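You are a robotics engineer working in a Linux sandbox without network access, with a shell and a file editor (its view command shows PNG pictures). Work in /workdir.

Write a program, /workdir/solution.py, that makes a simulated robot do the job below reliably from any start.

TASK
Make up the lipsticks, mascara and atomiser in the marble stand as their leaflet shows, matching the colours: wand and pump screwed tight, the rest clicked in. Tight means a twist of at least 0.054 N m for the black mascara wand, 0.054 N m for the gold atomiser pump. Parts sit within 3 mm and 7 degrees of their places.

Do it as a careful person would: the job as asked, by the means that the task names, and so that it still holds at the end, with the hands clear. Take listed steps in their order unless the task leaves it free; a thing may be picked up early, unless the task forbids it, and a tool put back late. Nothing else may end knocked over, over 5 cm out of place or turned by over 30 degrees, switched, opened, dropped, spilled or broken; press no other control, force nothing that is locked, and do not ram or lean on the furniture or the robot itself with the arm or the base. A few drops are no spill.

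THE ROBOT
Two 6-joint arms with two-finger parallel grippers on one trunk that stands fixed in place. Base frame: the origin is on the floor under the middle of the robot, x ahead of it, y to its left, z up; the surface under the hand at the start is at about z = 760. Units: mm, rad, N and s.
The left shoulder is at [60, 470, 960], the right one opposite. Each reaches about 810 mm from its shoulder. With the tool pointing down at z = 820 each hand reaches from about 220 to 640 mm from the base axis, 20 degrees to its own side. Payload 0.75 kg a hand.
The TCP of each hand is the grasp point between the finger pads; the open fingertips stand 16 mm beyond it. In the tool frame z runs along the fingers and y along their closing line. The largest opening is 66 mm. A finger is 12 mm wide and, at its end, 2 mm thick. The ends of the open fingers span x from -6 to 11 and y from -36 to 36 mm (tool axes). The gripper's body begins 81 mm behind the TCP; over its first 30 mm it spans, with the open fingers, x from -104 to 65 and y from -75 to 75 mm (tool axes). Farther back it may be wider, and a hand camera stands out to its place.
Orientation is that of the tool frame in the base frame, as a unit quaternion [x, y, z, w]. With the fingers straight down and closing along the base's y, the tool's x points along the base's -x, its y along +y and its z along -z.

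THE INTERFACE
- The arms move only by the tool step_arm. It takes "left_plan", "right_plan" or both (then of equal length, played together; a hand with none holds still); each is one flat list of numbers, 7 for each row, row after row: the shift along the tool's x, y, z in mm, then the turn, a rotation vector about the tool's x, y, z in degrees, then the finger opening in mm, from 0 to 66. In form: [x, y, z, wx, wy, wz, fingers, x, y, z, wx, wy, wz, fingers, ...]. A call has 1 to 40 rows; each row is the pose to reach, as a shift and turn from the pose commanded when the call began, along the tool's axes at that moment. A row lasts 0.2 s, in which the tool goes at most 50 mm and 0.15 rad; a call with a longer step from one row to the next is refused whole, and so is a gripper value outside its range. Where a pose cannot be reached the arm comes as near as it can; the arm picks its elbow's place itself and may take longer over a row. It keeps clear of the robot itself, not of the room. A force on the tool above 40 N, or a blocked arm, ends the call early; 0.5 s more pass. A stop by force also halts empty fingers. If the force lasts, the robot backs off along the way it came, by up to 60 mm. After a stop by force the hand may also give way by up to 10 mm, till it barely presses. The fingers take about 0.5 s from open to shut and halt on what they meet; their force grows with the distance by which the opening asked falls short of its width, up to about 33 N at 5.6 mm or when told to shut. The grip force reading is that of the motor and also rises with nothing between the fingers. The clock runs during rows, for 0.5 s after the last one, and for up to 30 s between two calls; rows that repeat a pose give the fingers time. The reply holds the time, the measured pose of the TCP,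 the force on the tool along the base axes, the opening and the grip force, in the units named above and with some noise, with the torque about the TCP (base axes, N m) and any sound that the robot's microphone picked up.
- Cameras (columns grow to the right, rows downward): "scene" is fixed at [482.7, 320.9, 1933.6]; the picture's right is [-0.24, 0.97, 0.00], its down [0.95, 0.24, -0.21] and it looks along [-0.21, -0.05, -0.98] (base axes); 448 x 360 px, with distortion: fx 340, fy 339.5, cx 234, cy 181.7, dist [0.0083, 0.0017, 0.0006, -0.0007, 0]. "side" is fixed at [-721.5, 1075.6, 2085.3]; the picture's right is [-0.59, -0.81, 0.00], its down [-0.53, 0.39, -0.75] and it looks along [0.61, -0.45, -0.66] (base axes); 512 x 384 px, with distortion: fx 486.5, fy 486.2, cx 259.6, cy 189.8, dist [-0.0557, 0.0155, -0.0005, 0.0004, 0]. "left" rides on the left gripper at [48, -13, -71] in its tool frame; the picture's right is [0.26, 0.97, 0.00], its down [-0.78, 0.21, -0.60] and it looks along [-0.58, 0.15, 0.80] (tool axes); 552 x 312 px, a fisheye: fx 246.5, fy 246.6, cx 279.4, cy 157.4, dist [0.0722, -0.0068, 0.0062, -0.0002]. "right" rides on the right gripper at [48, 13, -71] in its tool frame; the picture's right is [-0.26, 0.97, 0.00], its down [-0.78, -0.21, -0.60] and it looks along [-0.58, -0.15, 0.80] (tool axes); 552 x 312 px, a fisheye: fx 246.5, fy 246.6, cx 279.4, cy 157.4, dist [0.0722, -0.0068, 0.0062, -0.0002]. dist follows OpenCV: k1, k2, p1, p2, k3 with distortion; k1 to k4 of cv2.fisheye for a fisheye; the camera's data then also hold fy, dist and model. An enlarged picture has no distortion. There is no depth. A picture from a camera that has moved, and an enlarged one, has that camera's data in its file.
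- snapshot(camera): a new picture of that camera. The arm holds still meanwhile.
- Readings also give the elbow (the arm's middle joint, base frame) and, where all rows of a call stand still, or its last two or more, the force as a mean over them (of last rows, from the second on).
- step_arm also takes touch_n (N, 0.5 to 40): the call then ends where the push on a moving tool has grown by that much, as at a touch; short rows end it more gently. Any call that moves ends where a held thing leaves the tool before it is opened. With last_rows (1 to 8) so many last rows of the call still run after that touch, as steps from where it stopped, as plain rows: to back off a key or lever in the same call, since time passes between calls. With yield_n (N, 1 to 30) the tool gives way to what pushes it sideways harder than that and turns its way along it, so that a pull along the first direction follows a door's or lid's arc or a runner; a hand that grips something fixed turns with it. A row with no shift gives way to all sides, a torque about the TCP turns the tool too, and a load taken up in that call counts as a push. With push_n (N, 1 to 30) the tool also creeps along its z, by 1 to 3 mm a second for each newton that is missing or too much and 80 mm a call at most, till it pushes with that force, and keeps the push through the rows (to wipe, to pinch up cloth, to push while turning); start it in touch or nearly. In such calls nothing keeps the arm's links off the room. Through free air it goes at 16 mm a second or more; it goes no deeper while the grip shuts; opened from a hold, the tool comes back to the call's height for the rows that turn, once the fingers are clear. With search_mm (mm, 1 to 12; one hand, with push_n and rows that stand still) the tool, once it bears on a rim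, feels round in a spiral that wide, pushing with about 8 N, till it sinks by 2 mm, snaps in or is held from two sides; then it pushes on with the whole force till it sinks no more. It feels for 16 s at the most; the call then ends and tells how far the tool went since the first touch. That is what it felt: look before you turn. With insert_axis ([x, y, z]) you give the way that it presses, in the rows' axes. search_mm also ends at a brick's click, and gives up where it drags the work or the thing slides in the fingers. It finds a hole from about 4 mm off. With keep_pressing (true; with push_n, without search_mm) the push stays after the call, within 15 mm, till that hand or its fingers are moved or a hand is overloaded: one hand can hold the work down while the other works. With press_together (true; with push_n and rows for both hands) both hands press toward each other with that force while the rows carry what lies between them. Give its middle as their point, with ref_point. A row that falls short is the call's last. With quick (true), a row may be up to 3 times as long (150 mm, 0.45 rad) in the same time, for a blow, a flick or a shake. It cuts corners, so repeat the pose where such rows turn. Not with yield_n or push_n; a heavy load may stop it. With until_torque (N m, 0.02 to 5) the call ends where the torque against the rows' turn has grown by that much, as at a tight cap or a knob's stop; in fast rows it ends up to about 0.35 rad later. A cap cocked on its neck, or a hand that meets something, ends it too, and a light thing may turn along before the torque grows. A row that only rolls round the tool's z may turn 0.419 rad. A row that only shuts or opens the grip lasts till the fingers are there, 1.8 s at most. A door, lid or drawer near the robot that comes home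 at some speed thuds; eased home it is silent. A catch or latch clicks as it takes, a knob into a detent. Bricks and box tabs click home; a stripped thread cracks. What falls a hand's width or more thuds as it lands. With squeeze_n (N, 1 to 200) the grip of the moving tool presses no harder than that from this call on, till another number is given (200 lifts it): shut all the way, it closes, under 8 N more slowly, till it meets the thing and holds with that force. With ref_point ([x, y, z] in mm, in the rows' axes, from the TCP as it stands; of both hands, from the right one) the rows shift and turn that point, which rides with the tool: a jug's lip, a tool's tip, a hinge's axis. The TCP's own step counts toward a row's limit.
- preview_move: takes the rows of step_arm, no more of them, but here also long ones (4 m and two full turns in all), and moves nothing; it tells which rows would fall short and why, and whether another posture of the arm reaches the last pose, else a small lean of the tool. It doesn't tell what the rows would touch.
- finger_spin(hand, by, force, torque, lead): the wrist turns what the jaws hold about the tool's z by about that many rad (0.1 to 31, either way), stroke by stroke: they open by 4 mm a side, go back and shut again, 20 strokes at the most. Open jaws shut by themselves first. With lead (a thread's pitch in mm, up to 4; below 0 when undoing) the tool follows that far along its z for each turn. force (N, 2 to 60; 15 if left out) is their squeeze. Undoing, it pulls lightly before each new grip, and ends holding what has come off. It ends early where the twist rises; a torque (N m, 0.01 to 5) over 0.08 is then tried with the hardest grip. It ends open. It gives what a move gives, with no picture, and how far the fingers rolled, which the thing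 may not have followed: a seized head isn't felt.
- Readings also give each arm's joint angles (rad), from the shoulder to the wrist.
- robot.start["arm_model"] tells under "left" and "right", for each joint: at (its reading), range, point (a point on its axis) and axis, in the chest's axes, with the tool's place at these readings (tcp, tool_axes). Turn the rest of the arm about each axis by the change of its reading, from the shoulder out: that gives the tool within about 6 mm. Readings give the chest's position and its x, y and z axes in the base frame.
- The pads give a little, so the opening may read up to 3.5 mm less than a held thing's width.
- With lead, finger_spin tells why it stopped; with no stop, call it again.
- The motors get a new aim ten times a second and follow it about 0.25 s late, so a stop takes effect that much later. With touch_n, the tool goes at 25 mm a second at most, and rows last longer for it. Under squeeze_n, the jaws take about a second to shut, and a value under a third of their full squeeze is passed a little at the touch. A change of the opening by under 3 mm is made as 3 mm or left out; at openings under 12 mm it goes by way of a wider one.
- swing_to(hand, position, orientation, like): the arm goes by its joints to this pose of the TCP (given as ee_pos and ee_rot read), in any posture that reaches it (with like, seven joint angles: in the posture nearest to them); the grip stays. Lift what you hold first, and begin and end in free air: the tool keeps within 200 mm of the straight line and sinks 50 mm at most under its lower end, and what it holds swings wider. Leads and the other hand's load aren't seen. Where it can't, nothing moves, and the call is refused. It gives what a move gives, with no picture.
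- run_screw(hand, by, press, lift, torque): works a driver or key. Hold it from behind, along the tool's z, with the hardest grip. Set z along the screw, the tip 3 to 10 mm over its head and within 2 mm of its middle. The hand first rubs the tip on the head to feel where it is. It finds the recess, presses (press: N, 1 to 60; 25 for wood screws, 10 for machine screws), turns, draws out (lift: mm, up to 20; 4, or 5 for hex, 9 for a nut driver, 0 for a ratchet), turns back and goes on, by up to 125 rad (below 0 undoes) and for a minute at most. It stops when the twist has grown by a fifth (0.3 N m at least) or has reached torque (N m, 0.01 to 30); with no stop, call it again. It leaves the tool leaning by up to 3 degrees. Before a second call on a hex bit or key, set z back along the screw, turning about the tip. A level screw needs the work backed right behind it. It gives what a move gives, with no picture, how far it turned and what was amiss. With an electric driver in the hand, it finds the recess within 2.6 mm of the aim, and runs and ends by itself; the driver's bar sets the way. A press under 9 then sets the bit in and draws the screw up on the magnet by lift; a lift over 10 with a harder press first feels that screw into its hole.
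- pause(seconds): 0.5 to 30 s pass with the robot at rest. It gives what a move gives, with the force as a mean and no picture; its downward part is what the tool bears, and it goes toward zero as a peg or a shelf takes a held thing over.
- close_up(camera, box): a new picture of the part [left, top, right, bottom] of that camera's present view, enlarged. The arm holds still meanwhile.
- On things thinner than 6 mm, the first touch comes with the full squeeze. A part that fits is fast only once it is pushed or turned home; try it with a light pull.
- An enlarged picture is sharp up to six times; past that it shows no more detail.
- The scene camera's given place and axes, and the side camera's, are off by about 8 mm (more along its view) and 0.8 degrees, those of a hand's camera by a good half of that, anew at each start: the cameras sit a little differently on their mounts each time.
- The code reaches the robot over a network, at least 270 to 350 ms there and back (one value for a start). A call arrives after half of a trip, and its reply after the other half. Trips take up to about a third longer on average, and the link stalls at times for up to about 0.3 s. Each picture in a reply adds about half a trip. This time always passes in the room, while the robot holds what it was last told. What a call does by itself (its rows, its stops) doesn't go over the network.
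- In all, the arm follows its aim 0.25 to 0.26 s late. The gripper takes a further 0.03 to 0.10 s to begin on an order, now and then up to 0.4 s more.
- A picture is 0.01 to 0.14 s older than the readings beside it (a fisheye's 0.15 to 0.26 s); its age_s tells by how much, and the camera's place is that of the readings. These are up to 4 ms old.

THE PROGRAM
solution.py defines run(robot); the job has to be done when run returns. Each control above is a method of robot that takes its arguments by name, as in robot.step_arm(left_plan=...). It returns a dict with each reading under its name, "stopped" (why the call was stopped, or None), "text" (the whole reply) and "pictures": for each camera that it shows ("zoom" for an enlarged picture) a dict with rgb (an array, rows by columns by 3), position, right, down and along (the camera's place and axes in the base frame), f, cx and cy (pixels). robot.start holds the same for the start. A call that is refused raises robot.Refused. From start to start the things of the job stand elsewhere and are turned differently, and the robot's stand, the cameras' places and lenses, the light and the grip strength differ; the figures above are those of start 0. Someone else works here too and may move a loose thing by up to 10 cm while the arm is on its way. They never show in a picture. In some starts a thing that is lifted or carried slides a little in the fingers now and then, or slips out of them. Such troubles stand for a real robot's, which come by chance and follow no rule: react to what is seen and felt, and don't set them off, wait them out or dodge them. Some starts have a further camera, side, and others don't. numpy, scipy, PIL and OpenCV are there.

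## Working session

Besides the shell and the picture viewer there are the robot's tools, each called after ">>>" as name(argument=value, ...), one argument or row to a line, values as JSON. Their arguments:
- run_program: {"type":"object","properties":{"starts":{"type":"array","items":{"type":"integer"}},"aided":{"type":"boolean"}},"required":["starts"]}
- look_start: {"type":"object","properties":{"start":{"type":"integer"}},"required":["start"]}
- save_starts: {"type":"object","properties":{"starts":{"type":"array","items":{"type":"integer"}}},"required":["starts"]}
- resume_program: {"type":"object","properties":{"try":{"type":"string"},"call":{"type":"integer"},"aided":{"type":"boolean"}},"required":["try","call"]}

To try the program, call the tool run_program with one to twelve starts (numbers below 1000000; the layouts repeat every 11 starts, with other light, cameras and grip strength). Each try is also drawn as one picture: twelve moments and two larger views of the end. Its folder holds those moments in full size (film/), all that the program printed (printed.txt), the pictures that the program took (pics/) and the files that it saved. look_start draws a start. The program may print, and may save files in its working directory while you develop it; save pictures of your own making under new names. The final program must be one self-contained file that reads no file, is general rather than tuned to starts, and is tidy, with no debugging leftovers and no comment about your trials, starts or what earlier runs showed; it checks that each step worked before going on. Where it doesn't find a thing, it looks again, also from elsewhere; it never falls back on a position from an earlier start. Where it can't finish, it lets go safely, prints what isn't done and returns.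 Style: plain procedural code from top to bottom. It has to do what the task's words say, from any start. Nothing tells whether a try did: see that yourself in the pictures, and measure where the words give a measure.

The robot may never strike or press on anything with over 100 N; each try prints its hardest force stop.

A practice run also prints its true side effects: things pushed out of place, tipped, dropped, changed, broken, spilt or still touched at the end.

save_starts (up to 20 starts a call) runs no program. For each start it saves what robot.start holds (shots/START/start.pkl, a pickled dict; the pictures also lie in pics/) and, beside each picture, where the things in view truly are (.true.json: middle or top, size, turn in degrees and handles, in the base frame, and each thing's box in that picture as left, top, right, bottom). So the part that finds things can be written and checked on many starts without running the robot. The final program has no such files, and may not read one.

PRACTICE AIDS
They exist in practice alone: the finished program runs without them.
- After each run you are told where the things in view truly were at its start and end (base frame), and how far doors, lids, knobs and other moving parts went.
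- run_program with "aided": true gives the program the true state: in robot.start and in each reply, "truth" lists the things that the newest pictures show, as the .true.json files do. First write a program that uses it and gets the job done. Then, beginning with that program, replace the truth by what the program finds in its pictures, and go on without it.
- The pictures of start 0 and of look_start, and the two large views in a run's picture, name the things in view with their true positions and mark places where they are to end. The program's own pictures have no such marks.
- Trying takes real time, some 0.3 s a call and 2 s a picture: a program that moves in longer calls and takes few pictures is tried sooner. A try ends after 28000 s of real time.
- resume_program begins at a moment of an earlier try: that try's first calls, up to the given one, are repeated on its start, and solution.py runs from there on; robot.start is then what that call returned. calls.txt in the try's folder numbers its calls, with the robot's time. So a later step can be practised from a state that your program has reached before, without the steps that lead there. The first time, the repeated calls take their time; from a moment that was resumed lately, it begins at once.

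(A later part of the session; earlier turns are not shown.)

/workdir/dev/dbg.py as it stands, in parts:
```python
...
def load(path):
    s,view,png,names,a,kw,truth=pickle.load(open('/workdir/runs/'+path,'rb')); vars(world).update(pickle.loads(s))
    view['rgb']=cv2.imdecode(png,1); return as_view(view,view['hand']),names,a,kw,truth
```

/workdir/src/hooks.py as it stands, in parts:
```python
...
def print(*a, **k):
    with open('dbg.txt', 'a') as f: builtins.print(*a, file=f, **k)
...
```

```bash
cd /workdir/src; cat 50_motion.py 60_steps.py hooks.py x1.py
```

```text
# ---------------------------------------------------------------- moving

def set_up(robot):
    start = robot.start
    chest = np.eye(4)
    chest[:3, :3], chest[:3, 3] = np.transpose(start['chest axes']), start['chest position']
    world.robot, world.arms, world.places, world.cov = robot, {}, {}, np.eye(TERMS)
    for hand in HANDS:
        model = start['arm_model'][hand]
        axes = np.array(model['axis'])[JOINTS] @ chest[:3, :3].T
        world.arms[hand] = SimpleNamespace(
            axes=axes / np.linalg.norm(axes, axis=1, keepdims=True), points=carry(chest, np.array(model['point'])[JOINTS]),
            zero=np.array(model['at'])[JOINTS], limits=np.array(model['range'])[JOINTS],
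            tool=chest @ rigid(model['tcp'], turn_of(np.transpose(model['tool_axes']))), mount=rigid(*MOUNTS[hand]),
            angles=np.array(start[f'{hand}_joint angles'])[JOINTS], offsets=np.zeros(6), play=np.zeros(6),
            lead=np.zeros(6),
            gap=start[f'{hand}_finger_gap'], opening=WIDEST)
        doubt(hand, OFFSET_SPREAD)
        doubt(hand + ' play', PLAY_SPREAD)
    for name in ('block', 'stand'):
        put(name, 'table', upright((0, 0, -2000)), np.ones(6))  # out of the way until it is found
    for name, pocket in POCKETS.items():
        put(name, 'block', upright(pocket), (0.3, 0.3, 0.2, .005, .005, .01))


def take_reading(reply):
    """Notes the arms' readings. What is known of a joint's error fades as the joint moves."""
    for hand, arm in world.arms.items():
        angles = np.array(reply[f'{hand}_joint angles'])[JOINTS]
        moved = np.abs(angles - arm.angles)
        kept = np.exp(-moved / 0.03)
        slot = SLOTS[hand + ' play']
        world.cov[slot, :] *= kept[:, None]
        world.cov[:, slot] *= kept
        world.cov[slot, slot] += np.diag((1 - kept ** 2) * PLAY_SPREAD ** 2 + 0.0003 ** 2 * (moved.max() > 0))
        world.cov[SLOTS[hand], SLOTS[hand]] += np.eye(6) * 0.001 ** 2 * moved.max()
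        arm.angles, arm.play, arm.gap = angles, arm.play * kept, reply[f'{hand}_finger_gap']
    return reply


def joints_for(hand, goal, near=None):
    """The joint angles for a tool pose, or None where it is out of easy reach."""
    angles, miss = solve_joints(hand, goal, true_angles(hand) if near is None else near)
    angles[[3, 5]] = (angles[[3, 5]] + np.pi) % (2 * np.pi) - np.pi
    low, high = world.arms[hand].limits.T
    easy = miss < 0.5 and np.all(angles > low + 0.15) and np.all(angles < high - 0.15) and angles[2] > ELBOW_BENT
    return angles if easy else None


def run_path(hand, path, **options):
    """Sends the arm through these true joint angles. Each joint's command leads it by what friction holds it back."""
    arm = world.arms[hand]
    start, readings = true_angles(hand), arm.angles
    command = readings - SAG + arm.lead
    origin = inverse(forward(hand, command)[0])
    aim, lead, heading, rows = start.copy(), arm.lead.copy(), np.zeros(6), [np.zeros(6)]
    for angles in path:
        going = np.abs(angles - aim) > 0.002
        heading = np.where(going, np.sign(angles - aim), heading)
        aim, lead = np.where(going, angles, aim), np.where(going, heading * FRICTION, lead)
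        step = origin @ forward(hand, readings + aim - start - SAG + lead)[0]
        row = np.r_[step[:3, 3], np.degrees(turn_of(step))]
        jump = row - rows[-1]
        pieces = 1 + int(max(np.linalg.norm(jump[:3]) / 48, np.linalg.norm(jump[3:]) / 8.2))
        rows += [row - jump * k / pieces for k in reversed(range(pieces))]
    plan = [value for row in rows[1:] + rows[-1:] for value in (*row.tolist(), float(arm.opening))]
    reply = take_reading(world.robot.step_arm(**{f'{hand}_plan': plan}, **options))
    moved = arm.angles - readings
    left_over = lead + aim - start - moved
    arm.lead = np.where(moved * heading > 0.002, heading * FRICTION, left_over.clip(-FRICTION, FRICTION))
    if reply['stopped']:
        arm.lead = np.zeros(6)
    return reply


def move(hand, *goals, speed=25.0, **options):
    """Moves the tool along straight lines through the goals, at about speed mm a row."""
    angles, path = true_angles(hand), []
    for goal in goals:
        start, target = forward(hand, angles)[0], joints_for(hand, goal, angles)
        if target is None:
            raise Trouble(f'the {hand} hand cannot reach {goal[:3, 3].round()}')
        way = difference(goal, start)
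        turn = max(np.linalg.norm(way[3:]), np.abs(target - angles).max())
        count = 1 + int(max(np.linalg.norm(way[:3]) / speed, turn / 0.075))
        for share in 0.5 - 0.5 * np.cos(np.pi * np.arange(1, count + 1) / count):
            between = angles + (target - angles) * share
            pose = forward(hand, between)[0]
            pose[:3, 3] = start[:3, 3] + way[:3] * share
            path.append(solve_joints(hand, pose, between)[0])
        angles = target
    for first in range(0, len(path), 30):
        reply = run_path(hand, path[first:first + 30], **options)
        if reply['stopped']:
            break
    return reply


def settle(hand, goal, tolerance=1.0, tries=4):
    """Corrects the tool's pose until it is within tolerance of the goal."""
    for _ in range(tries):
        error = difference(goal, pose_of(hand))
        if np.linalg.norm(error * [1, 1, 0.6, 50, 50, 50]) < tolerance:
            return True
        move(hand, goal, speed=5)
    return False


def grip(hand, opening, **options):
    world.arms[hand].opening = opening
    return take_reading(world.robot.step_arm(**{f'{hand}_plan': [0.0] * 6 + [float(opening)]}, **options))


def take_view(hand, close=False):
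    if close:
        return as_view(world.robot.close_up(camera=hand, box=[180, 30, 380, 230])['pictures']['zoom'], hand)
    return as_view(world.robot.snapshot(camera=hand)['pictures'][hand], hand)


# ---------------------------------------------------------------- taking and setting down

PAD = np.array([2.5, 0, TIP_Z - 6])  # the point between the pads that is put on a part's axis
GRIP_HEIGHTS = {'case': 32, 'refill': 39, 'cover': 33, 'barrel': 48, 'neck': 18, 'wand': 82, 'flask': 43, 'pump': 69,
                'teal cover': 17}
LOOKOUTS = {'right': ((370, -95, 965), (345, -20, 930)), 'left': ((420, 180, 950), (380, 110, 920))}
FIXTURES = {'right': 'block', 'left': 'stand'}
TRAVEL_Z = 902.0  # the height of the tool at which it, and a standing part in it, clear all that stands about


def kind(name):
    return name if name == 'teal cover' else name.split()[-1]


def scenery():
    return [name for fixture in ('block', 'stand') if pose_of(fixture)[2, 3] > 0 for name in group(fixture)]


def survey():
    for hand in HANDS:
        move(hand, pointing(LOOKOUTS[hand][0]), speed=30)
    for hand in HANDS:
        views = []
        for opening in (66, 44, 22):
            grip(hand, opening)
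            views.append((take_view(hand), world.arms[hand].gap))
        calibrate_mount(hand, views)
        grip(hand, 66)
        if not find_fixture(take_view(hand), FIXTURES[hand]):
            raise Trouble(f'no {FIXTURES[hand]}')
    for hand in HANDS:
        move(hand, pointing(LOOKOUTS[hand][1], 0.5 if hand == 'right' else -0.5))
        view = take_view(hand)
        fit(view, group(FIXTURES[hand]), spread=10)
        fit(view, scenery(), spread=20)
        move(hand, pointing(LOOKOUTS[hand][0]))


def aloft(tool):
    return raised(tool, TRAVEL_Z - tool[2, 3])


def heading_of(tool):
    return np.arctan2(tool[1, 2] - tool[1, 0], tool[0, 2] - tool[0, 0])


def width_at_grip(name):
    height = GRIP_HEIGHTS[kind(name)]
    return 2 * next(prism.half[0] for prism in SHAPES[name] if prism.top >= height)


def grasp_pose(name, part, yaw, tilt):
    return part @ pointing((0, 0, GRIP_HEIGHTS[kind(name)]), yaw, tilt) @ rigid(-PAD)


def choose_grasp(hand, name, tilts, yaws=None):
    part, opening = pose_of(name), width_at_grip(name) + 14
    if yaws is None:
        yaws = np.radians(np.arange(0, 360, 30 if SHAPES[name][0].round else 90))
    options = []
    for tilt in np.radians(tilts):
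        for yaw in yaws:
            tool = grasp_pose(name, part, yaw, tilt)
            angles = joints_for(hand, tool)
            if angles is not None and joints_for(hand, aloft(tool)) is not None:
                room = clearance(tool, opening, [name])
                facing = np.cos(yaw + yaw_of(part) - (0.5 if hand == 'right' else -0.3))
                options.append((min(room, 5) + facing - 6 * tilt + min(angles[2], 1.0) * 4, room, yaw, tilt))
    if not options:
        raise Trouble(f'the {name} is out of reach')
    print('grasp', name, hand, np.round(max(options), 2))
    return max(options)[2:]


def choose_spot():
    """A free place on the table that both hands reach, well back from its edge."""
    spots = np.array([(x, y, TABLE_Z + 5) for x in range(280, 400, 10) for y in range(-60, 170, 10)], float)
    room = np.minimum(distance_to('block', spots), distance_to('stand', spots))
    right, left = (np.linalg.norm(spots[:, :2] - world.arms[hand].points[1, :2], axis=1) for hand in ('right', 'left'))
    cost = 10 * (45 - room).clip(0) + 5 * (right - 590).clip(0) + 5 * (left - 555).clip(0) - spots[:, 0]
    return spots[cost.argmin()] - (0, 0, 5)


def take(hand, name, tilts, yaws=None):
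    yaw, tilt = choose_grasp(hand, name, tilts, yaws)
    world.arms[hand].opening = width_at_grip(name) + 14

    def goal(height):
        return raised(grasp_pose(name, pose_of(name), yaw, tilt), height)

    move(hand, aloft(pose_of(hand)), aloft(goal(0)), goal(45))
    view = take_view(hand)
    fit(view, scenery(), spread=6)
    if name not in scenery():
        fit(view, [name], spread=15)
    move(hand, goal(22), speed=10)
    settle(hand, goal(22), 2.5)
    fit(take_view(hand), sorted({*scenery(), name}))
    move(hand, goal(0), speed=6)
    settle(hand, goal(0), 1.6)
    fit(take_view(hand), sorted({*scenery(), name}))
    print('at grasp', difference(goal(0), pose_of(hand)))
    grip(hand, 0)
    put(name, hand, inverse(pose_of(hand)) @ pose_of(name), (1, 1, 1, .03, .03, .03), GRIP_HEIGHTS[kind(name)])
    move(hand, raised(pose_of(hand), 12), speed=4)
    move(hand, raised(pose_of(hand), 50), speed=15)
    fit(take_view(hand, close=True), [name], spread=8)
    print('in hand', world.places[name][1], world.arms[hand].gap)


def tool_for(name, part):
    """The tool pose that brings a held part to this pose."""
    return part @ inverse(world.places[name][1])


def set_down(hand, name, spot):
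    options = []
    for heading in np.radians(np.arange(0, 121, 15)):
        yaw = yaw_of(pose_of(name)) + heading - heading_of(pose_of(hand))
        tool = tool_for(name, upright(spot, yaw))
        if joints_for(hand, tool) is not None and joints_for(hand, aloft(tool)) is not None:
            options.append((min(clearance(tool, width_at_grip(name) + 14, [name]), 5) + np.cos(heading - 1), yaw))
    print('spot', np.round(max(options), 2))
    part = upright(spot, max(options)[1])
    move(hand, aloft(pose_of(hand)), aloft(tool_for(name, part)), raised(tool_for(name, part), 15))
    fit(take_view(hand), [*scenery(), name], spread=4)
    move(hand, raised(tool_for(name, part), -1), speed=4)
    print('set down', difference(part, pose_of(name)))
    standing = upright((*pose_of(name)[:2, 3], 0), yaw_of(pose_of(name)))
    grip(hand, width_at_grip(name) + 14)
    put(name, 'table', standing, (2, 2, 0.1, .002, .002, .05))
    move(hand, raised(pose_of(hand), 45), speed=10)
    view = take_view(hand)
    fit(view, scenery())
    fit(view, [name], spread=8)
    move(hand, aloft(pose_of(hand)), pointing((330, -150, TRAVEL_Z + 10), 0.5))


SEATS = {'red case': ('stand', -90, 12, 34), 'purple case': ('stand', -30, 12, 34), 'barrel': ('stand', 30, 12, 34),
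         'flask': ('stand', 90, 12, 34), 'red refill': ('red case', 0, 12, 38), 'purple refill': ('purple case', 0, 12, 38),
         'red cover': ('red refill', 0, 26, 60), 'purple cover': ('purple refill', 0, 26, 60), 'neck': ('barrel', 0, 48, 60)}


def press(hand, force, **options):
    arm = world.arms[hand]
    axis = -pose_of(hand)[2, :3]
    reply = take_reading(world.robot.step_arm(**{f'{hand}_plan': [0, 0, 0, 0, 0, 0, arm.opening] * options.pop('rows', 3)}, push_n=force, **options))
    arm.lead = np.zeros(6)
    return reply


def insert(name):
    holder, x, seat, entry = SEATS[name]
    hand = 'left'
    tool = pose_of(hand)
    heading = heading_of(tool) - yaw_of(pose_of(name))
    facing = yaw_of(pose_of('stand')) + np.pi / 2 * np.sign(-np.sin(yaw_of(pose_of('stand'))))
    yaw = facing - heading - yaw_of(pose_of(holder))
    if not SHAPES[name][0].round:
        yaw = np.round(yaw / (np.pi / 2)) * np.pi / 2

    def over(height):
        return tool_for(name, pose_of(holder) @ upright((x, 0, height), yaw))

    def where():
        return inverse(pose_of(holder) @ upright((x, 0, 0), yaw)) @ pose_of(name)

    def check(tag):
        doubt(name, (0.5, 0.3, 0.5, .02, .01, .01), GRIP_HEIGHTS[kind(name)])
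        fit(take_view(hand, True), [*(n for n in group('stand')), name], spread=4)
        print(tag, where()[:3, 3], np.degrees(turn_of(where())), [(t['centre'], t['foot_top_z'], t['tilt']) for n, t in DBG.truth.items() if all(w in n for w in name.split())][:1])

    top = max(pose_of(part)[2, 3] + SHAPES[part][-1].top for part in scenery() if part not in ('wand', 'pump')) + 25
    move(hand, raised(tool, max(0, top - pose_of(name)[2, 3])), raised(over(0), top - pose_of(holder)[2, 3]), over(entry + 22))
    fit(take_view(hand), [*scenery(), name], spread=4)
    move(hand, over(entry + 4), speed=5)
    settle(hand, over(entry + 4), 2.0)
    check('hover')
    mark('hover ' + name)
    reply = press(hand, 10, search_mm=5)
    check('searched')
    if holder != 'stand':
        reply = press(hand, 28, rows=20)
        print(reply['left_ft_force'], reply.get('left_mean force'))
        check('pressed')
    else:
        move(hand, raised(pose_of(hand), seat - 1 - where()[2, 3]), speed=3)
        check('lowered')
    local = inverse(pose_of(holder)) @ pose_of(name)
    grip(hand, width_at_grip(name) + 14)
    put(name, holder, upright((x, 0, local[2, 3]), yaw_of(local)), (0.4, 0.4, 2, .01, .01, .02))
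    move(hand, raised(pose_of(hand), 50), speed=10)
    fit(take_view(hand), scenery(), spread=4)
    print('seated', name, where()[:3, 3])
    move(hand, raised(pose_of(hand), 40))


# ---- development hooks
import pickle, os, time, inspect
np.set_printoptions(suppress=True, linewidth=220, precision=2)
DBG = SimpleNamespace(calls=0, n=0, log=[], truth={}, verbose=True)
import builtins, traceback
def print(*a, **k):
    with open('dbg.txt', 'a') as f: builtins.print(*a, file=f, **k)
class Proxy:
    def __init__(self, robot): self._r = robot; self.start = robot.start; self.Refused = robot.Refused
    def __getattr__(self, k):
        f = getattr(self._r, k)
        def g(**kw):
            r = f(**kw); DBG.calls += 1
            for t in r.get('truth', []) or []: DBG.truth[t['name']] = t
            if 'left_ee_pos' in r: DBG.last = r
            DBG.log.append((DBG.calls, k, kw, {a: b for a, b in r.items() if a != 'pictures'}))
            if r.get('stopped') or any(w in r['text'] for w in ('click', 'thud', 'crack', 'sound', 'hear')): print('   #%d %s TEXT' % (DBG.calls, k), [l[:110] for l in r['text'].split('\n') if not l.startswith(('left_', 'right_', 'chest', 'clock', 'left joints', 'right joints'))])
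            return r
        return g
def draw(view, names, k=2):
    e = expected_edges(view, names)
    im = cv2.resize(view['rgb'][:, :, ::-1], None, fx=k, fy=k, interpolation=cv2.INTER_CUBIC)
    if len(e.pixels):
        off, st = find_edges(view, e.pixels, e.normals, 1.5 * view['zoom'])
        for uv, r, s in zip(e.pixels, off, st):
            cv2.circle(im, tuple(np.round(((uv + .5) * k - .5) * 16).astype(int).tolist()), 14, (0, 255, 0) if abs(r) < 0.6 * view['zoom'] and s > 2.5 else (255, 0, 255), -1, cv2.LINE_AA, 4)
    return im
def state():
    return pickle.dumps({k: v for k, v in vars(world).items() if k != 'robot'})
_fit = fit
def fit(view, names, *a, **kw):
    DBG.n += 1
    os.makedirs('fits', exist_ok=True)
    pickle.dump((state(), {k: v for k, v in view.items() if k not in ('smooth', 'rgb')}, cv2.imencode('.png', view['rgb'])[1], names, a, kw, dict(DBG.truth)), open(f'fits/{DBG.n:03d}.pkl', 'wb'))
    before = inverse(pose_of(view['hand'])) @ pose_of(names[-1])
    s = _fit(view, names, *a, **kw)
    d = inverse(before) @ inverse(pose_of(view['hand'])) @ pose_of(names[-1])
    print(f'  fit {DBG.n} #{DBG.calls} {view["hand"]} z{view["zoom"]:.1f} {names[-1]}({len(names)}) all {s["all"]:.2f} own {s[names[-1]]:.2f} moved', d[:3, 3], np.degrees(turn_of(d)))
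    cv2.imwrite(f'fits/{DBG.n:03d}.jpg', draw(view, names, 2 if view['zoom'] < 1.1 else 1.3))
    return s
_run_path = run_path
def run_path(hand, path, **options):
    q0 = true_angles(hand); r = _run_path(hand, path, **options)
    if DBG.verbose: print(f'    #{DBG.calls} {hand} rows {len(path)} dq', np.round((path[-1] - q0) * 1000).astype(int), 'err', np.round((true_angles(hand) - path[-1]) * 1000).astype(int), difference(pose_of(hand), forward(hand, path[-1])[0])[:3].round(1), 'F', r[hand + '_ft_force'], 'f', '')
    return r
def mark(tag):
    pickle.dump((DBG.calls, state()), open(f'state_{DBG.calls}.pkl', 'wb')); print('== MARK', tag, 'call', DBG.calls)
def restore(robot, path):
    DBG.calls, s = pickle.load(open('/workdir/runs/' + path, 'rb')); vars(world).update(pickle.loads(s)); world.robot = robot
def run(robot):
    try: experiment(Proxy(robot))
    except Exception as e: print(traceback.format_exc()); builtins.print('EXC', repr(e))
    finally: pickle.dump(DBG.log, open('log.pkl', 'wb'))
def experiment(robot):
    DBG.verbose = False
    set_up(robot); survey(); mark('surveyed')
    spot = choose_spot(); print('spot', spot)
    for name in SEATS:
        take('right', name, (15, 25, 35, 45))
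        set_down('right', name, spot)
        take('left', name, (0,))
        insert(name); mark('done ' + name)
```

```bash
cd /workdir; ls; ls runs shots 2>/dev/null; cat start0/pics/000_right.true.json 2>/dev/null | head -c 5000; ls start0/pics; grep MARK runs/015_start2/dbg.txt; cat dev/tl.py dev/dbg.py
```

```text
dev
pics
runs
shots
solution.py
src
start0
runs:
002_start1
003_start5
004_start1
005_start1
005_start2
006_start1
006_start2
006_start3
007_start1
007_start4
008_start0
009_start0
010_start0
011_start0
012_start0
013_start0
014_start0
014_start1
014_start2
015_start0
015_start1
015_start2

shots:
0
1
10
11
12
13
14
15
16
17
18
19
2
3
4
5
6
7
8
9
000_left.json
000_left.png
000_right.json
000_right.png
000_scene.json
000_scene.png
000_side.json
000_side.png
== MARK surveyed call 24
== MARK hover red case call 56
== MARK done red case call 64
== MARK hover purple case call 98
== MARK done purple case call 106
== MARK hover barrel call 143
== MARK done barrel call 151
== MARK hover flask call 182
== MARK done flask call 190
== MARK hover red refill call 221
== MARK done red refill call 229
== MARK hover purple refill call 261
== MARK done purple refill call 269
== MARK hover red cover call 300
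== MARK done red cover call 308
== MARK hover purple cover call 339
== MARK done purple cover call 347
== MARK hover neck call 378
== MARK done neck call 386
import sys, cv2, numpy as np
# tl.py cols width files...
c,W=int(sys.argv[1]),int(sys.argv[2]); ims=[]
for f in sys.argv[3:]:
    i=cv2.imread(f); i=cv2.resize(i,(W,int(i.shape[0]*W/i.shape[1])),interpolation=cv2.INTER_AREA); cv2.putText(i,f[-22:],(4,14),0,.45,(0,255,255),1); ims.append(i)
ims+=[ims[0][:1]*0]*(-len(ims)%c); rows=[]
for r in range(0,len(ims),c):
    H=max(i.shape[0] for i in ims[r:r+c]); rows.append(np.hstack([np.pad(i,((0,H-i.shape[0]),(0,0),(0,0))) for i in ims[r:r+c]]))
cv2.imwrite('/tmp/m.png',np.vstack(rows))
import core, pickle, time, sys, json, glob
from core import *
np.set_printoptions(suppress=True, linewidth=200, precision=2)
def draw(view,names,k=2):
    e=expected_edges(view,names)
    im=cv2.resize(view['rgb'][:,:,::-1],None,fx=k,fy=k,interpolation=cv2.INTER_CUBIC)
    if len(e.pixels):
        off,st=find_edges(view,e.pixels,e.normals,1.5*view['zoom'])
        for uv,r,s in zip(e.pixels,off,st):
            cv2.circle(im,tuple(np.round(((uv+.5)*k-.5)*16).astype(int).tolist()),14,(0,255,0) if abs(r)<0.6*view['zoom'] and s>2.5 else (255,0,255),-1,cv2.LINE_AA,4)
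    return im
def tile(ims,c,path='/tmp/m.png'):
    H=max(i.shape[0] for i in ims);W=max(i.shape[1] for i in ims)
    ims=[np.pad(i,((0,H-i.shape[0]),(0,W-i.shape[1]),(0,0))) for i in ims]; ims+=[ims[0]*0]*(-len(ims)%c)
    cv2.imwrite(path,np.vstack([np.hstack(ims[r:r+c]) for r in range(0,len(ims),c)]))
def load(path):
    s,view,png,names,a,kw,truth=pickle.load(open('/workdir/runs/'+path,'rb')); vars(world).update(pickle.loads(s))
    view['rgb']=cv2.imdecode(png,1); return as_view(view,view['hand']),names,a,kw,truth
```

View /workdir/start0/pics/000_scene.png

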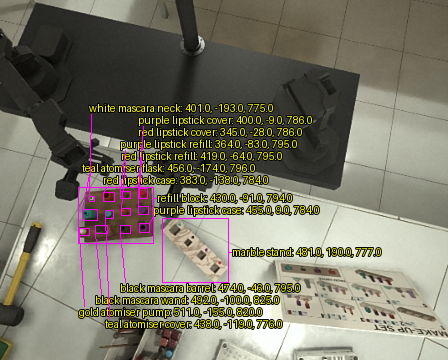

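```bash
cd /workdir; ls shots/0 shots/0/pics; python3 - <<'E'
import json,glob
for t in json.load(open(glob.glob('shots/0/pics/*scene*.true.json')[0])) if isinstance(json.load(open(glob.glob('shots/0/pics/*scene*.true.json')[0])),list) else json.load(open(glob.glob('shots/0/pics/*scene*.true.json')[0])).values():
    print(t)
E
ls pics dev runs/015_start2 | head -120
```

```text
shots/0:
pics
start.pkl

shots/0/pics:
000_left.json
000_left.png
000_left.true.json
000_right.json
000_right.png
000_right.true.json
000_scene.json
000_scene.png
000_scene.true.json
000_side.json
000_side.png
000_side.true.json
0.0
[{'name': 'marble stand', 'centre': [481.0, 190.0, 777.0], 'size': [240.0, 64.0, 34.0], 'yaw': -119.0, 'tilt': 0, 'foot_top_z': [760.0, 794.0], 'box': [162, 218, 228, 282]}, {'name': 'red lipstick case', 'centre': [383.0, -138.0, 784.0], 'size': [24.0, 24.0, 38.0], 'yaw': -71.0, 'tilt': 0, 'foot_top_z': [765.0, 803.0], 'box': [103, 192, 114, 201]}, {'name': 'purple lipstick case', 'centre': [455.0, 9.0, 784.0], 'size': [24.0, 24.0, 38.0], 'yaw': -71.0, 'tilt': 0, 'foot_top_z': [765.0, 803.0], 'box': [139, 223, 149, 232]}, {'name': 'black mascara barrel', 'centre': [474.0, -46.0, 795.0], 'size': [20.0, 20.0, 60.0], 'yaw': -71.0, 'tilt': 0, 'foot_top_z': [765.0, 825.0], 'box': [120, 225, 130, 233]}, {'name': 'teal atomiser flask', 'centre': [456.0, -174.0, 796.0], 'size': [28.0, 28.0, 62.0], 'yaw': -71.0, 'tilt': 0, 'foot_top_z': [765.0, 827.0], 'box': [82, 209, 97, 220]}, {'name': 'red lipstick refill', 'centre': [419.0, -64.0, 795.0], 'size': [16.0, 16.0, 60.0], 'yaw': -71.0, 'tilt': 0, 'foot_top_z': [765.0, 825.0], 'box': [121, 208, 130, 215]}, {'name': 'purple lipstick refill', 'centre': [364.0, -83.0, 795.0], 'size': [16.0, 16.0, 60.0], 'yaw': -71.0, 'tilt': 0, 'foot_top_z':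 [765.0, 825.0], 'box': [120, 191, 130, 198]}, {'name': 'red lipstick cover', 'centre': [345.0, -28.0, 786.0], 'size': [23.0, 23.0, 43.0], 'yaw': -71.0, 'tilt': 0, 'foot_top_z': [765.0, 808.0], 'box': [138, 188, 147, 198]}, {'name': 'purple lipstick cover', 'centre': [400.0, -9.0, 786.0], 'size': [23.0, 23.0, 43.0], 'yaw': -71.0, 'tilt': 0, 'foot_top_z': [765.0, 808.0], 'box': [138, 206, 148, 214]}, {'name': 'white mascara neck', 'centre': [401.0, -193.0, 775.0], 'size': [15.0, 15.0, 20.0], 'yaw': -71.0, 'tilt': 0, 'foot_top_z': [765.0, 785.0], 'box': [89, 196, 94, 201]}, {'name': 'black mascara wand', 'centre': [492.0, -100.0, 825.0], 'size': [21.0, 21.0, 90.0], 'yaw': -71.0, 'tilt': 0, 'foot_top_z': [780.0, 870.0], 'box': [95, 225, 107, 233]}, {'name': 'gold atomiser pump', 'centre': [511.0, -155.0, 820.0], 'size': [21.0, 21.0, 73.0], 'yaw': -71.0, 'tilt': 0, 'foot_top_z': [784.0, 857.0], 'box': [79, 228, 89, 235]}, {'name': 'teal atomiser cover', 'centre': [438.0, -119.0, 776.0], 'size': [21.0, 21.0, 22.0], 'yaw': -71.0, 'tilt': 0, 'foot_top_z': [765.0, 787.0], 'box': [105, 210, 113, 218]}, {'name': 'refill block', 'centre': [430.0, -91.0, 794.0], 'size': [224.0, 170.0, 68.0], 'yaw': -71.0, 'tilt': 0, 'foot_top_z': [760.0, 828.0], 'box': [78, 187, 153, 243]}]
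dev:
a1.py
a2.py
a3.py
a4.py
a5.py
a6.py
a7.py
a8.py
base.py
core.py
dbg.py
e1.py
e2.py
t1.py
t2.py
t3.py
tl.py
views_left.pkl
views_right.pkl
vis.py

pics:

runs/015_start2:
calls.txt
dbg.txt
film
film.png
fits
log.pkl
pics
printed.txt
solution.py
state_106.pkl
state_143.pkl
state_151.pkl
state_182.pkl
state_190.pkl
state_221.pkl
state_229.pkl
state_24.pkl
state_261.pkl
state_269.pkl
state_300.pkl
state_308.pkl
state_339.pkl
state_347.pkl
state_378.pkl
state_386.pkl
state_56.pkl
state_64.pkl
state_98.pkl
```

```bash
cd /workdir; python3 - <<'E'
import json,glob
for s in range(11):
    d=json.load(open(f'shots/{s}/pics/000_scene.true.json'))
    th=[v for v in d.values() if isinstance(v,list)][0]
    T={t['name']:t for t in th}
    print(s,[ (n.split()[-1],T[n]['centre'][:2],T[n]['yaw']) for n in ('marble stand','refill block','black mascara wand','gold atomiser pump') if n in T], [n for n in T if not any(w in n for w in ('lipstick','mascara','atomiser','stand','block'))])
E
ls runs/002_start1/pics runs/003_start5/pics runs/004_start1/pics | head -80; cat runs/015_start2/printed.txt | head -30
```

```text
0 [('stand', [481.0, 190.0], -119.0), ('block', [430.0, -91.0], -71.0), ('wand', [492.0, -100.0], -71.0), ('pump', [511.0, -155.0], -71.0)] []
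1 [('stand', [422.0, 166.0], -68.0), ('block', [409.0, -100.0], -82.0), ('wand', [468.0, -120.0], -82.0), ('pump', [477.0, -178.0], -82.0)] []
2 [('stand', [462.0, 220.0], -71.0), ('block', [432.0, -81.0], -101.0), ('wand', [482.0, -121.0], -101.0), ('pump', [470.0, -178.0], -101.0)] ['eye pencil']
3 [('stand', [465.0, 187.0], -93.0), ('block', [431.0, -91.0], -104.0), ('wand', [478.0, -133.0], -104.0), ('pump', [464.0, -189.0], -104.0)] ['eye pencil']
4 [('stand', [458.0, 171.0], -83.0), ('block', [379.0, -93.0], -94.0), ('wand', [433.0, -126.0], -94.0), ('pump', [429.0, -184.0], -94.0)] []
5 [('stand', [474.0, 163.0], -112.0), ('block', [414.0, -104.0], -78.0), ('wand', [475.0, -120.0], -78.0), ('pump', [487.0, -177.0], -78.0)] ['eye pencil']
6 [('stand', [485.0, 178.0], -108.0), ('block', [408.0, -94.0], -104.0), ('wand', [455.0, -136.0], -104.0), ('pump', [441.0, -192.0], -104.0)] ['eye pencil']
7 [('stand', [475.0, 176.0], -105.0), ('block', [383.0, -83.0], -85.0), ('wand', [441.0, -107.0], -85.0), ('pump', [447.0, -164.0], -85.0)] []
8 [('stand', [482.0, 173.0], -66.0), ('block', [405.0, -85.0], -87.0), ('wand', [463.0, -110.0], -87.0), ('pump', [466.0, -168.0], -87.0)] ['eye pencil']
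9 [('stand', [437.0, 180.0], -117.0), ('block', [425.0, -88.0], -78.0), ('wand', [485.0, -105.0], -78.0), ('pump', [498.0, -162.0], -78.0)] ['eye pencil']
10 [('stand', [437.0, 180.0], -92.0), ('block', [409.0, -98.0], -88.0), ('wand', [466.0, -125.0], -88.0), ('pump', [468.0, -183.0], -88.0)] ['eye pencil']
runs/002_start1/pics:
000_left.json
000_left.png
000_right.json
000_right.png
000_scene.json
000_scene.png
000_side.json
000_side.png
001_zoom.json
001_zoom.png
002_zoom.json
002_zoom.png
003_zoom.json
003_zoom.png
004_zoom.json
004_zoom.png
005_zoom.json
005_zoom.png
006_zoom.json
006_zoom.png
007_zoom.json
007_zoom.png
008_right.json
008_right.png

runs/003_start5/pics:
000_left.json
000_left.png
000_right.json
000_right.png
000_scene.json
000_scene.png
000_side.json
000_side.png

runs/004_start1/pics:
000_left.json
000_left.png
000_right.json
000_right.png
000_scene.json
000_scene.png
000_side.json
000_side.png
002_left.json
002_left.png
056_left.json
056_left.png
059_left.json
059_left.png
061_left.json
061_left.png
063_right.json
063_right.png
066_right.json
066_right.png
067_zoom.json
067_zoom.png
068_zoom.json
068_zoom.png
```

View /workdir/runs/015_start2/film.png

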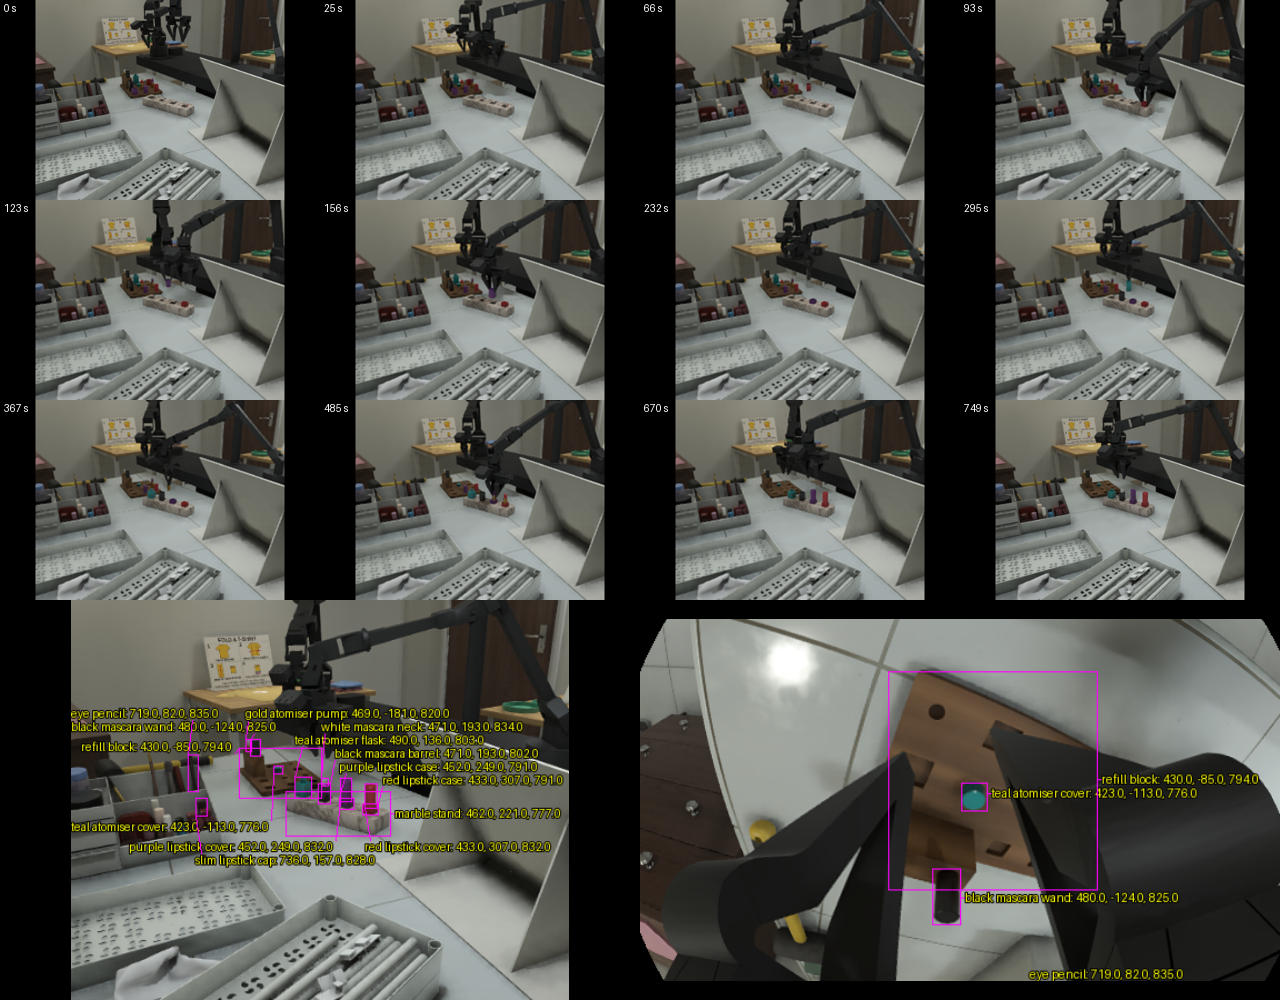

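```bash
cd /workdir/dev; wc -l *.py; for f in a6.py a7.py a8.py t2.py t3.py; do echo "--- $f"; cat $f; done; python3 - <<'E'
import pickle,numpy as np
np.set_printoptions(suppress=True,precision=3,linewidth=200)
s=pickle.load(open('/workdir/shots/0/start.pkl','rb'))
for h in ('left','right'):
    m=s['arm_model'][h]
    for k,v in m.items(): print(h,k,np.array(v).tolist())
E
```

```text
   11 a1.py
    9 a2.py
    6 a3.py
   68 a4.py
   26 a5.py
   21 a6.py
   42 a7.py
   22 a8.py
   57 base.py
  908 core.py
   18 dbg.py
   44 e1.py
   26 e2.py
   21 t1.py
    9 t2.py
    6 t3.py
    9 tl.py
  159 vis.py
 1462 total
--- a6.py
from vis import *
from scipy.optimize import least_squares
V=pickle.load(open('views_left.pkl','rb'))
for st in (1,2,3):
    vs=[v for v in V if v['st']==st]; A=arm_of(vs[0]['S'],'left')
    qs=[ik(A,pose(v['r'],'left'),np.array(v['r']['left_joint angles'])[J6]) for v in vs]
    def res(x,full=False):
        out=[]
        for v,q in zip(vs,qs):
            T=fk(A,q+x[:6])[0]@rigid(x[9:12],x[12:15]); Tt=rigid([x[6],x[7],0])@v['W']@rigid(rv=[0,0,x[8]])@inv(v['C'])@v['M']
            out.append(diff(Tt,T)*[1,1,1,200,200,200])
        out=np.array(out)
        return out if full else np.r_[out.ravel(),x[:6]/0.03*.5,x[6:8]/.4*.5,x[8]/.005*.5,x[9:12]/.5*.5,x[12:15]/.004*.5]
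    x=least_squares(res,np.zeros(15)).x; R=res(x,True); print(st,np.degrees(x[:6]),x[6:12],R.std(0))
    rows=[]
    for v,q,e in zip(vs,qs,R):
        J=fk(A,q)[1]; dq=np.linalg.solve(J,e/[1,1,1,200,200,200]); qc=ik(A,v['cmd'],q); rows.append(np.r_[dq,q-qc]*1000)
    rows=np.array(rows)
    if st==1: print(np.round(rows,1))
    print('corr',[round(np.corrcoef(rows[:,j],rows[:,6+j])[0,1],2) for j in range(6)],rows[:,:6].std(0))
    print(np.array([v['cam'][:3,3]-(pose(v['r'],'left')@inv(NOM['left']))[:3,3] for v in vs]).std(0),np.array([v['cam'][:3,3]-(pose(v['r'],'left')@inv(NOM['left']))[:3,3] for v in vs]).mean(0))
--- a7.py
from vis import *
P=dict(hx=112,hy=85,zt=13,pu=58,pv=56,phx=46,phy=15,pz=68,sp=58,v0=-2,case=12,casez=43,caseh=8.4,bar=10,barz=65,barh=5.5,fl=14,flz=58,fn=7,fnz=67,fh=4.5,
 rf=8,rfz=45,cov=11,covz=47,nk=7.5,nkz=25,nkh=4,wd=10,wdz=110,pc=10.5,pcz=82,ph=6.5,phz=97,tc=10.5,tcz=27)
K=list(P)
def tiers(th):
    globals().update(zip(K,th)); U=np.array([-1.5,-.5,.5,1.5])*sp; V=v0+np.array([-1,0,1])*sp; T=[];Hh=[]
    def add(i,j,h,c,z0,z1,hole=None):
        T.append((U[i],V[j],h,h,c,z0,z1))
        if hole: Hh.append((U[i],V[j],hole,z1))
    add(2,0,case,1.5,zt,casez,caseh);add(0,2,case,1.5,zt,casez,caseh);add(1,2,bar,1.5,zt,barz,barh);add(3,1,fl,1.5,zt,flz);add(3,1,fn,None,flz,fnz,fh)
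    add(1,1,rf,None,zt,rfz);add(1,0,rf,None,zt,rfz);add(0,0,cov,None,zt,covz);add(0,1,cov,None,zt,covz);add(3,0,nk,None,zt,nkz,nkh);add(2,2,wd,None,pz,wdz)
    add(3,2,pc,None,pz,pcz);add(3,2,ph,None,pcz,phz);add(2,1,tc,None,zt,tcz)
    return [(0,0,hx,hy,6,0,zt),(pu,pv,phx,phy,0.5,zt,pz)]+T,Hh
def model(th,v):
    T,Hh=tiers(th); eye=inv(v['C'])[:3,3]
    return np.vstack([rim(T[0],zt,40),rim(T[1],pz,16),sides(T[1],eye,12)]+[rim(t,t[6],6) for t in T[2:]]+[sides(t,eye,10) for t in T[2:]]+[ringn(h[:2],h[2],h[3],16) for h in Hh])
th=np.array(list(P.values()),float); views=[]
def mk_mask(fs,M):
    def mask(C,E,th_=None):
        T,_=tiers(th if th_ is None else th_); bul=[(t[0],t[1],6,6,None,t[6],62) for t in T[7:9]]
        ok=~hidden(inv(C)[:3,3],E[:,:3],[solid(t) for t in T+bul])
        return ok&~hidden(inv(M)[:3,3],apply(inv(M)@C,E[:,:3]),fs) if fs else ok
    return mask
for st in (1,2,3):
    log=pickle.load(open(f'../runs/006_start{st}/log.pkl','rb')); W=truth_pose(log[0][1],'refill block'); L=[]
    for tag,r,c in log:
        if 'left_ee_pos' in r: last=r
        if tag=='snap' and c[0]=='right': L.append((r['pictures']['right'],last,c[1]))
    M=calib_mount('right',[(p,r['right_finger_gap']) for p,r,c in L if r['right_finger_gap']>15][:6])
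    for p,r,c in L:
        mask=mk_mask(finger_solids(r['right_finger_gap']),M); C=M@inv(pose(r,'right'))@W
        def ed(C): E=model(th,dict(C=C)); return E[mask(C,E)]
        C,s=shift_search(p,C,ed(C)); C,info=fit(p,C,ed,(8,6,6,4,4,3,3,2))
        views.append(dict(p=p,C=C,mask=mask,M=M,r=r,W=W,st=st,S=log[0][1],cmd=c))
import json
p=json.load(open('../runs/002_start1/pics/006_zoom.json')); p['rgb']=cv2.imread('../runs/002_start1/pics/006_zoom.png')[:,:,::-1]
W=views[0]['W']; mask=mk_mask(None,None); C=inv(cam_pose(p))@W
C,s=shift_search(p,C,ed(C),50); C,info=fit(p,C,ed,(8,6,6,4,4,3,3,2)); views.append(dict(p=p,C=C,mask=mask))
th,sd=bundle(views,model,th,fixed=(K.index('sp'),K.index('zt'),K.index('v0')),reaches=(4,3,3,2,2,1.5,1.5)); print({k:round(float(t),2) for k,t in zip(K,th)})
print([round(float(np.mean((np.abs(v['info']['r'])<.5)&(v['info']['st']>3))),2) for v in views])
tile([draw(v['p'],v['info'],2) for v in (views[4],views[-1])],2)
pickle.dump([{k:x for k,x in v.items() if k not in('mask','p')}|{'cam':cam_pose(v['p'])} for v in views[:-1]],open('views_right.pkl','wb'))
--- a8.py
from vis import *
def classes(rgb):
    im=cv2.GaussianBlur(rgb.astype(np.float32),(0,0),0.8); lum=im.min(2)
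    lo,hi=np.percentile(lum[lum>0.3*np.percentile(lum,97)],[40,90]); white=np.median(im[(lum>=lo)&(lum<=hi)],0)
    h,s,v=cv2.split(cv2.cvtColor(im/white.astype(np.float32),cv2.COLOR_RGB2HSV))
    near=lambda c,w: np.abs((h-c+180)%360-180)<w
    return dict(table=(s<.08)&(v>.55),marble=near(20,28)&(s>=.08)&(s<.33)&(v>.5),wood=near(26,14)&(s>=.33)&(v>.12),black=(v<.33)&(s*v<.06),gold=near(40,10)&(s>.62)&(v>.3),
        red=near(356,14)&(s>.45)&(v>.2),purple=near(283,30)&(s>.25)&(s*v>.08),teal=near(178,22)&(s>.3)&(s*v>.1))
COL=dict(table=(255,255,255),marble=(200,170,255),wood=(30,70,120),black=(0,0,0),gold=(0,220,255),red=(0,0,255),purple=(200,0,160),teal=(200,200,0))
ims=[]
for i,h in ((0,'left'),(2,'right'),(7,'left'),(9,'left'),(13,'right'),(16,'left')):
    r=pickle.load(open(f'../shots/{i}/start.pkl','rb')); p=r['pictures'][h]; o=p['rgb']*0+128
    for k,m in classes(p['rgb']).items(): o[m]=COL[k]
    ims+=[p['rgb'][:,:,::-1],o]
r=pickle.load(open('../shots/0/start.pkl','rb')); p=r['pictures']['scene']
for z in (760,):
    X,Y=np.meshgrid(np.arange(100,724,2.),np.arange(-400,704,2.),indexing='ij'); uv=project(p,apply(inv(cam_pose(p)),np.stack([X,Y,X*0+z],-1))).astype(np.float32)
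    o=cv2.remap(np.ascontiguousarray(p['rgb'][:,:,::-1]),uv[...,0],uv[...,1],1)
    for x in range(200,700,100): o[(x-100)//2,::4]=(0,0,255)
    for y in range(-300,700,100): o[::4,(y+400)//2]=(0,0,255) if y else (0,255,0)
    ims.append(o)
tile(ims[:12],4,'/tmp/a.png'); a=cv2.resize(cv2.imread('/tmp/a.png'),None,fx=.7,fy=.7,interpolation=cv2.INTER_AREA); tile([a,cv2.resize(o,None,fx=2,fy=2)],1)
--- t2.py
from dbg import *
S=pickle.load(open('../shots/0/start.pkl','rb')); set_up(SimpleNamespace(start=S))
for h in HANDS:
    q=true_angles(h)
    for el in (0.03,0.2,0.3,0.45,0.6,0.8):
        q[2]=el; T=forward(h,q)[0]; w=carry(T,(0,0,-200)); print(h,el,np.linalg.norm(w-[60,470 if h=='left' else -470,960]))
for yaw in range(-180,180,45):
    print(yaw,joints_for('right',pointing((400,-100,820),np.radians(yaw))),joints_for('left',pointing((450,180,820),np.radians(yaw))))
print(pointing((0,0,0),0,0.3))
--- t3.py
from dbg import *
v,names,a,kw,tr=load('009_start0/fits/020.pkl')
im=draw(v,['red case'],3); cv2.imwrite('/tmp/m.png',im[400:1400,500:1400])
log=pickle.load(open('../runs/010_start0/log.pkl','rb'))
for n,k,kw,r in log:
    if k=='step_arm': print(n,[x for x in r if not x.startswith(('left_','right_'))])
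left at [0.88314, 0.17506, 0.0, 1.42209, 0.0, 1.56696, 0.87877]
left range [[-3.05433, 3.05433], [-1.81514, 1.22173], [0.0, 0.0], [0.03491, 3.10669], [-3.05433, 3.05433], [-1.8326, 2.19911], [-3.05433, 3.05433]]
left point [[60.0, 470.0, -48.0], [60.0, 470.0, 0.0], [60.0, 470.0, 0.0], [130.4, 384.3, 285.0], [257.3, 229.8, 279.8], [320.7, 152.6, 277.1], [319.2, 154.4, 172.4]]
left axis [[0.0, 0.0, -1.0], [0.7727, 0.6347, 0.0], [0.0, 0.0, 0.0], [0.7727, 0.6347, 0.0], [-0.6345, 0.7725, 0.0264], [0.7727, 0.6347, 0.0], [0.0143, -0.0173, 0.9997]]
left slides [False, False, False, False, False, False, False]
left tcp [317.9, 156.0, 77.4]
left tool_axes [[-0.9999, 0.0035, 0.0136], [0.0037, 0.9998, 0.0173], [-0.0135, 0.0173, -0.9998]]
right at [0.90967, 0.31346, 0.0, 1.41895, 0.00122, 1.43257, 0.90495]
right range [[-3.05433, 3.05433], [-1.81514, 1.22173], [0.0, 0.0], [0.03491, 3.10669], [-3.05433, 3.05433], [-1.8326, 2.19911], [-3.05433, 3.05433]]
right point [[60.0, -470.0, -48.1], [60.0, -470.0, 0.0], [60.0, -470.0, 0.0], [151.6, -352.2, 267.0], [272.8, -196.4, 234.8], [333.4, -118.5, 218.7], [331.8, -120.4, 114.0]]
right axis [[0.0, 0.0, 1.0], [-0.7893, 0.614, 0.0], [0.0, 0.0, 0.0], [-0.7893, 0.614, 0.0], [0.6059, 0.779, -0.161], [-0.7892, 0.6141, 0.0012], [-0.0153, -0.0177, -0.9997]]
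right slides [False, False, False, False, False, False, False]
right tcp [330.4, -122.1, 19.0]
right tool_axes [[-0.9999, -0.0036, 0.0146], [-0.0039, 0.9998, -0.0177], [-0.0145, -0.0177, -0.9997]]
```

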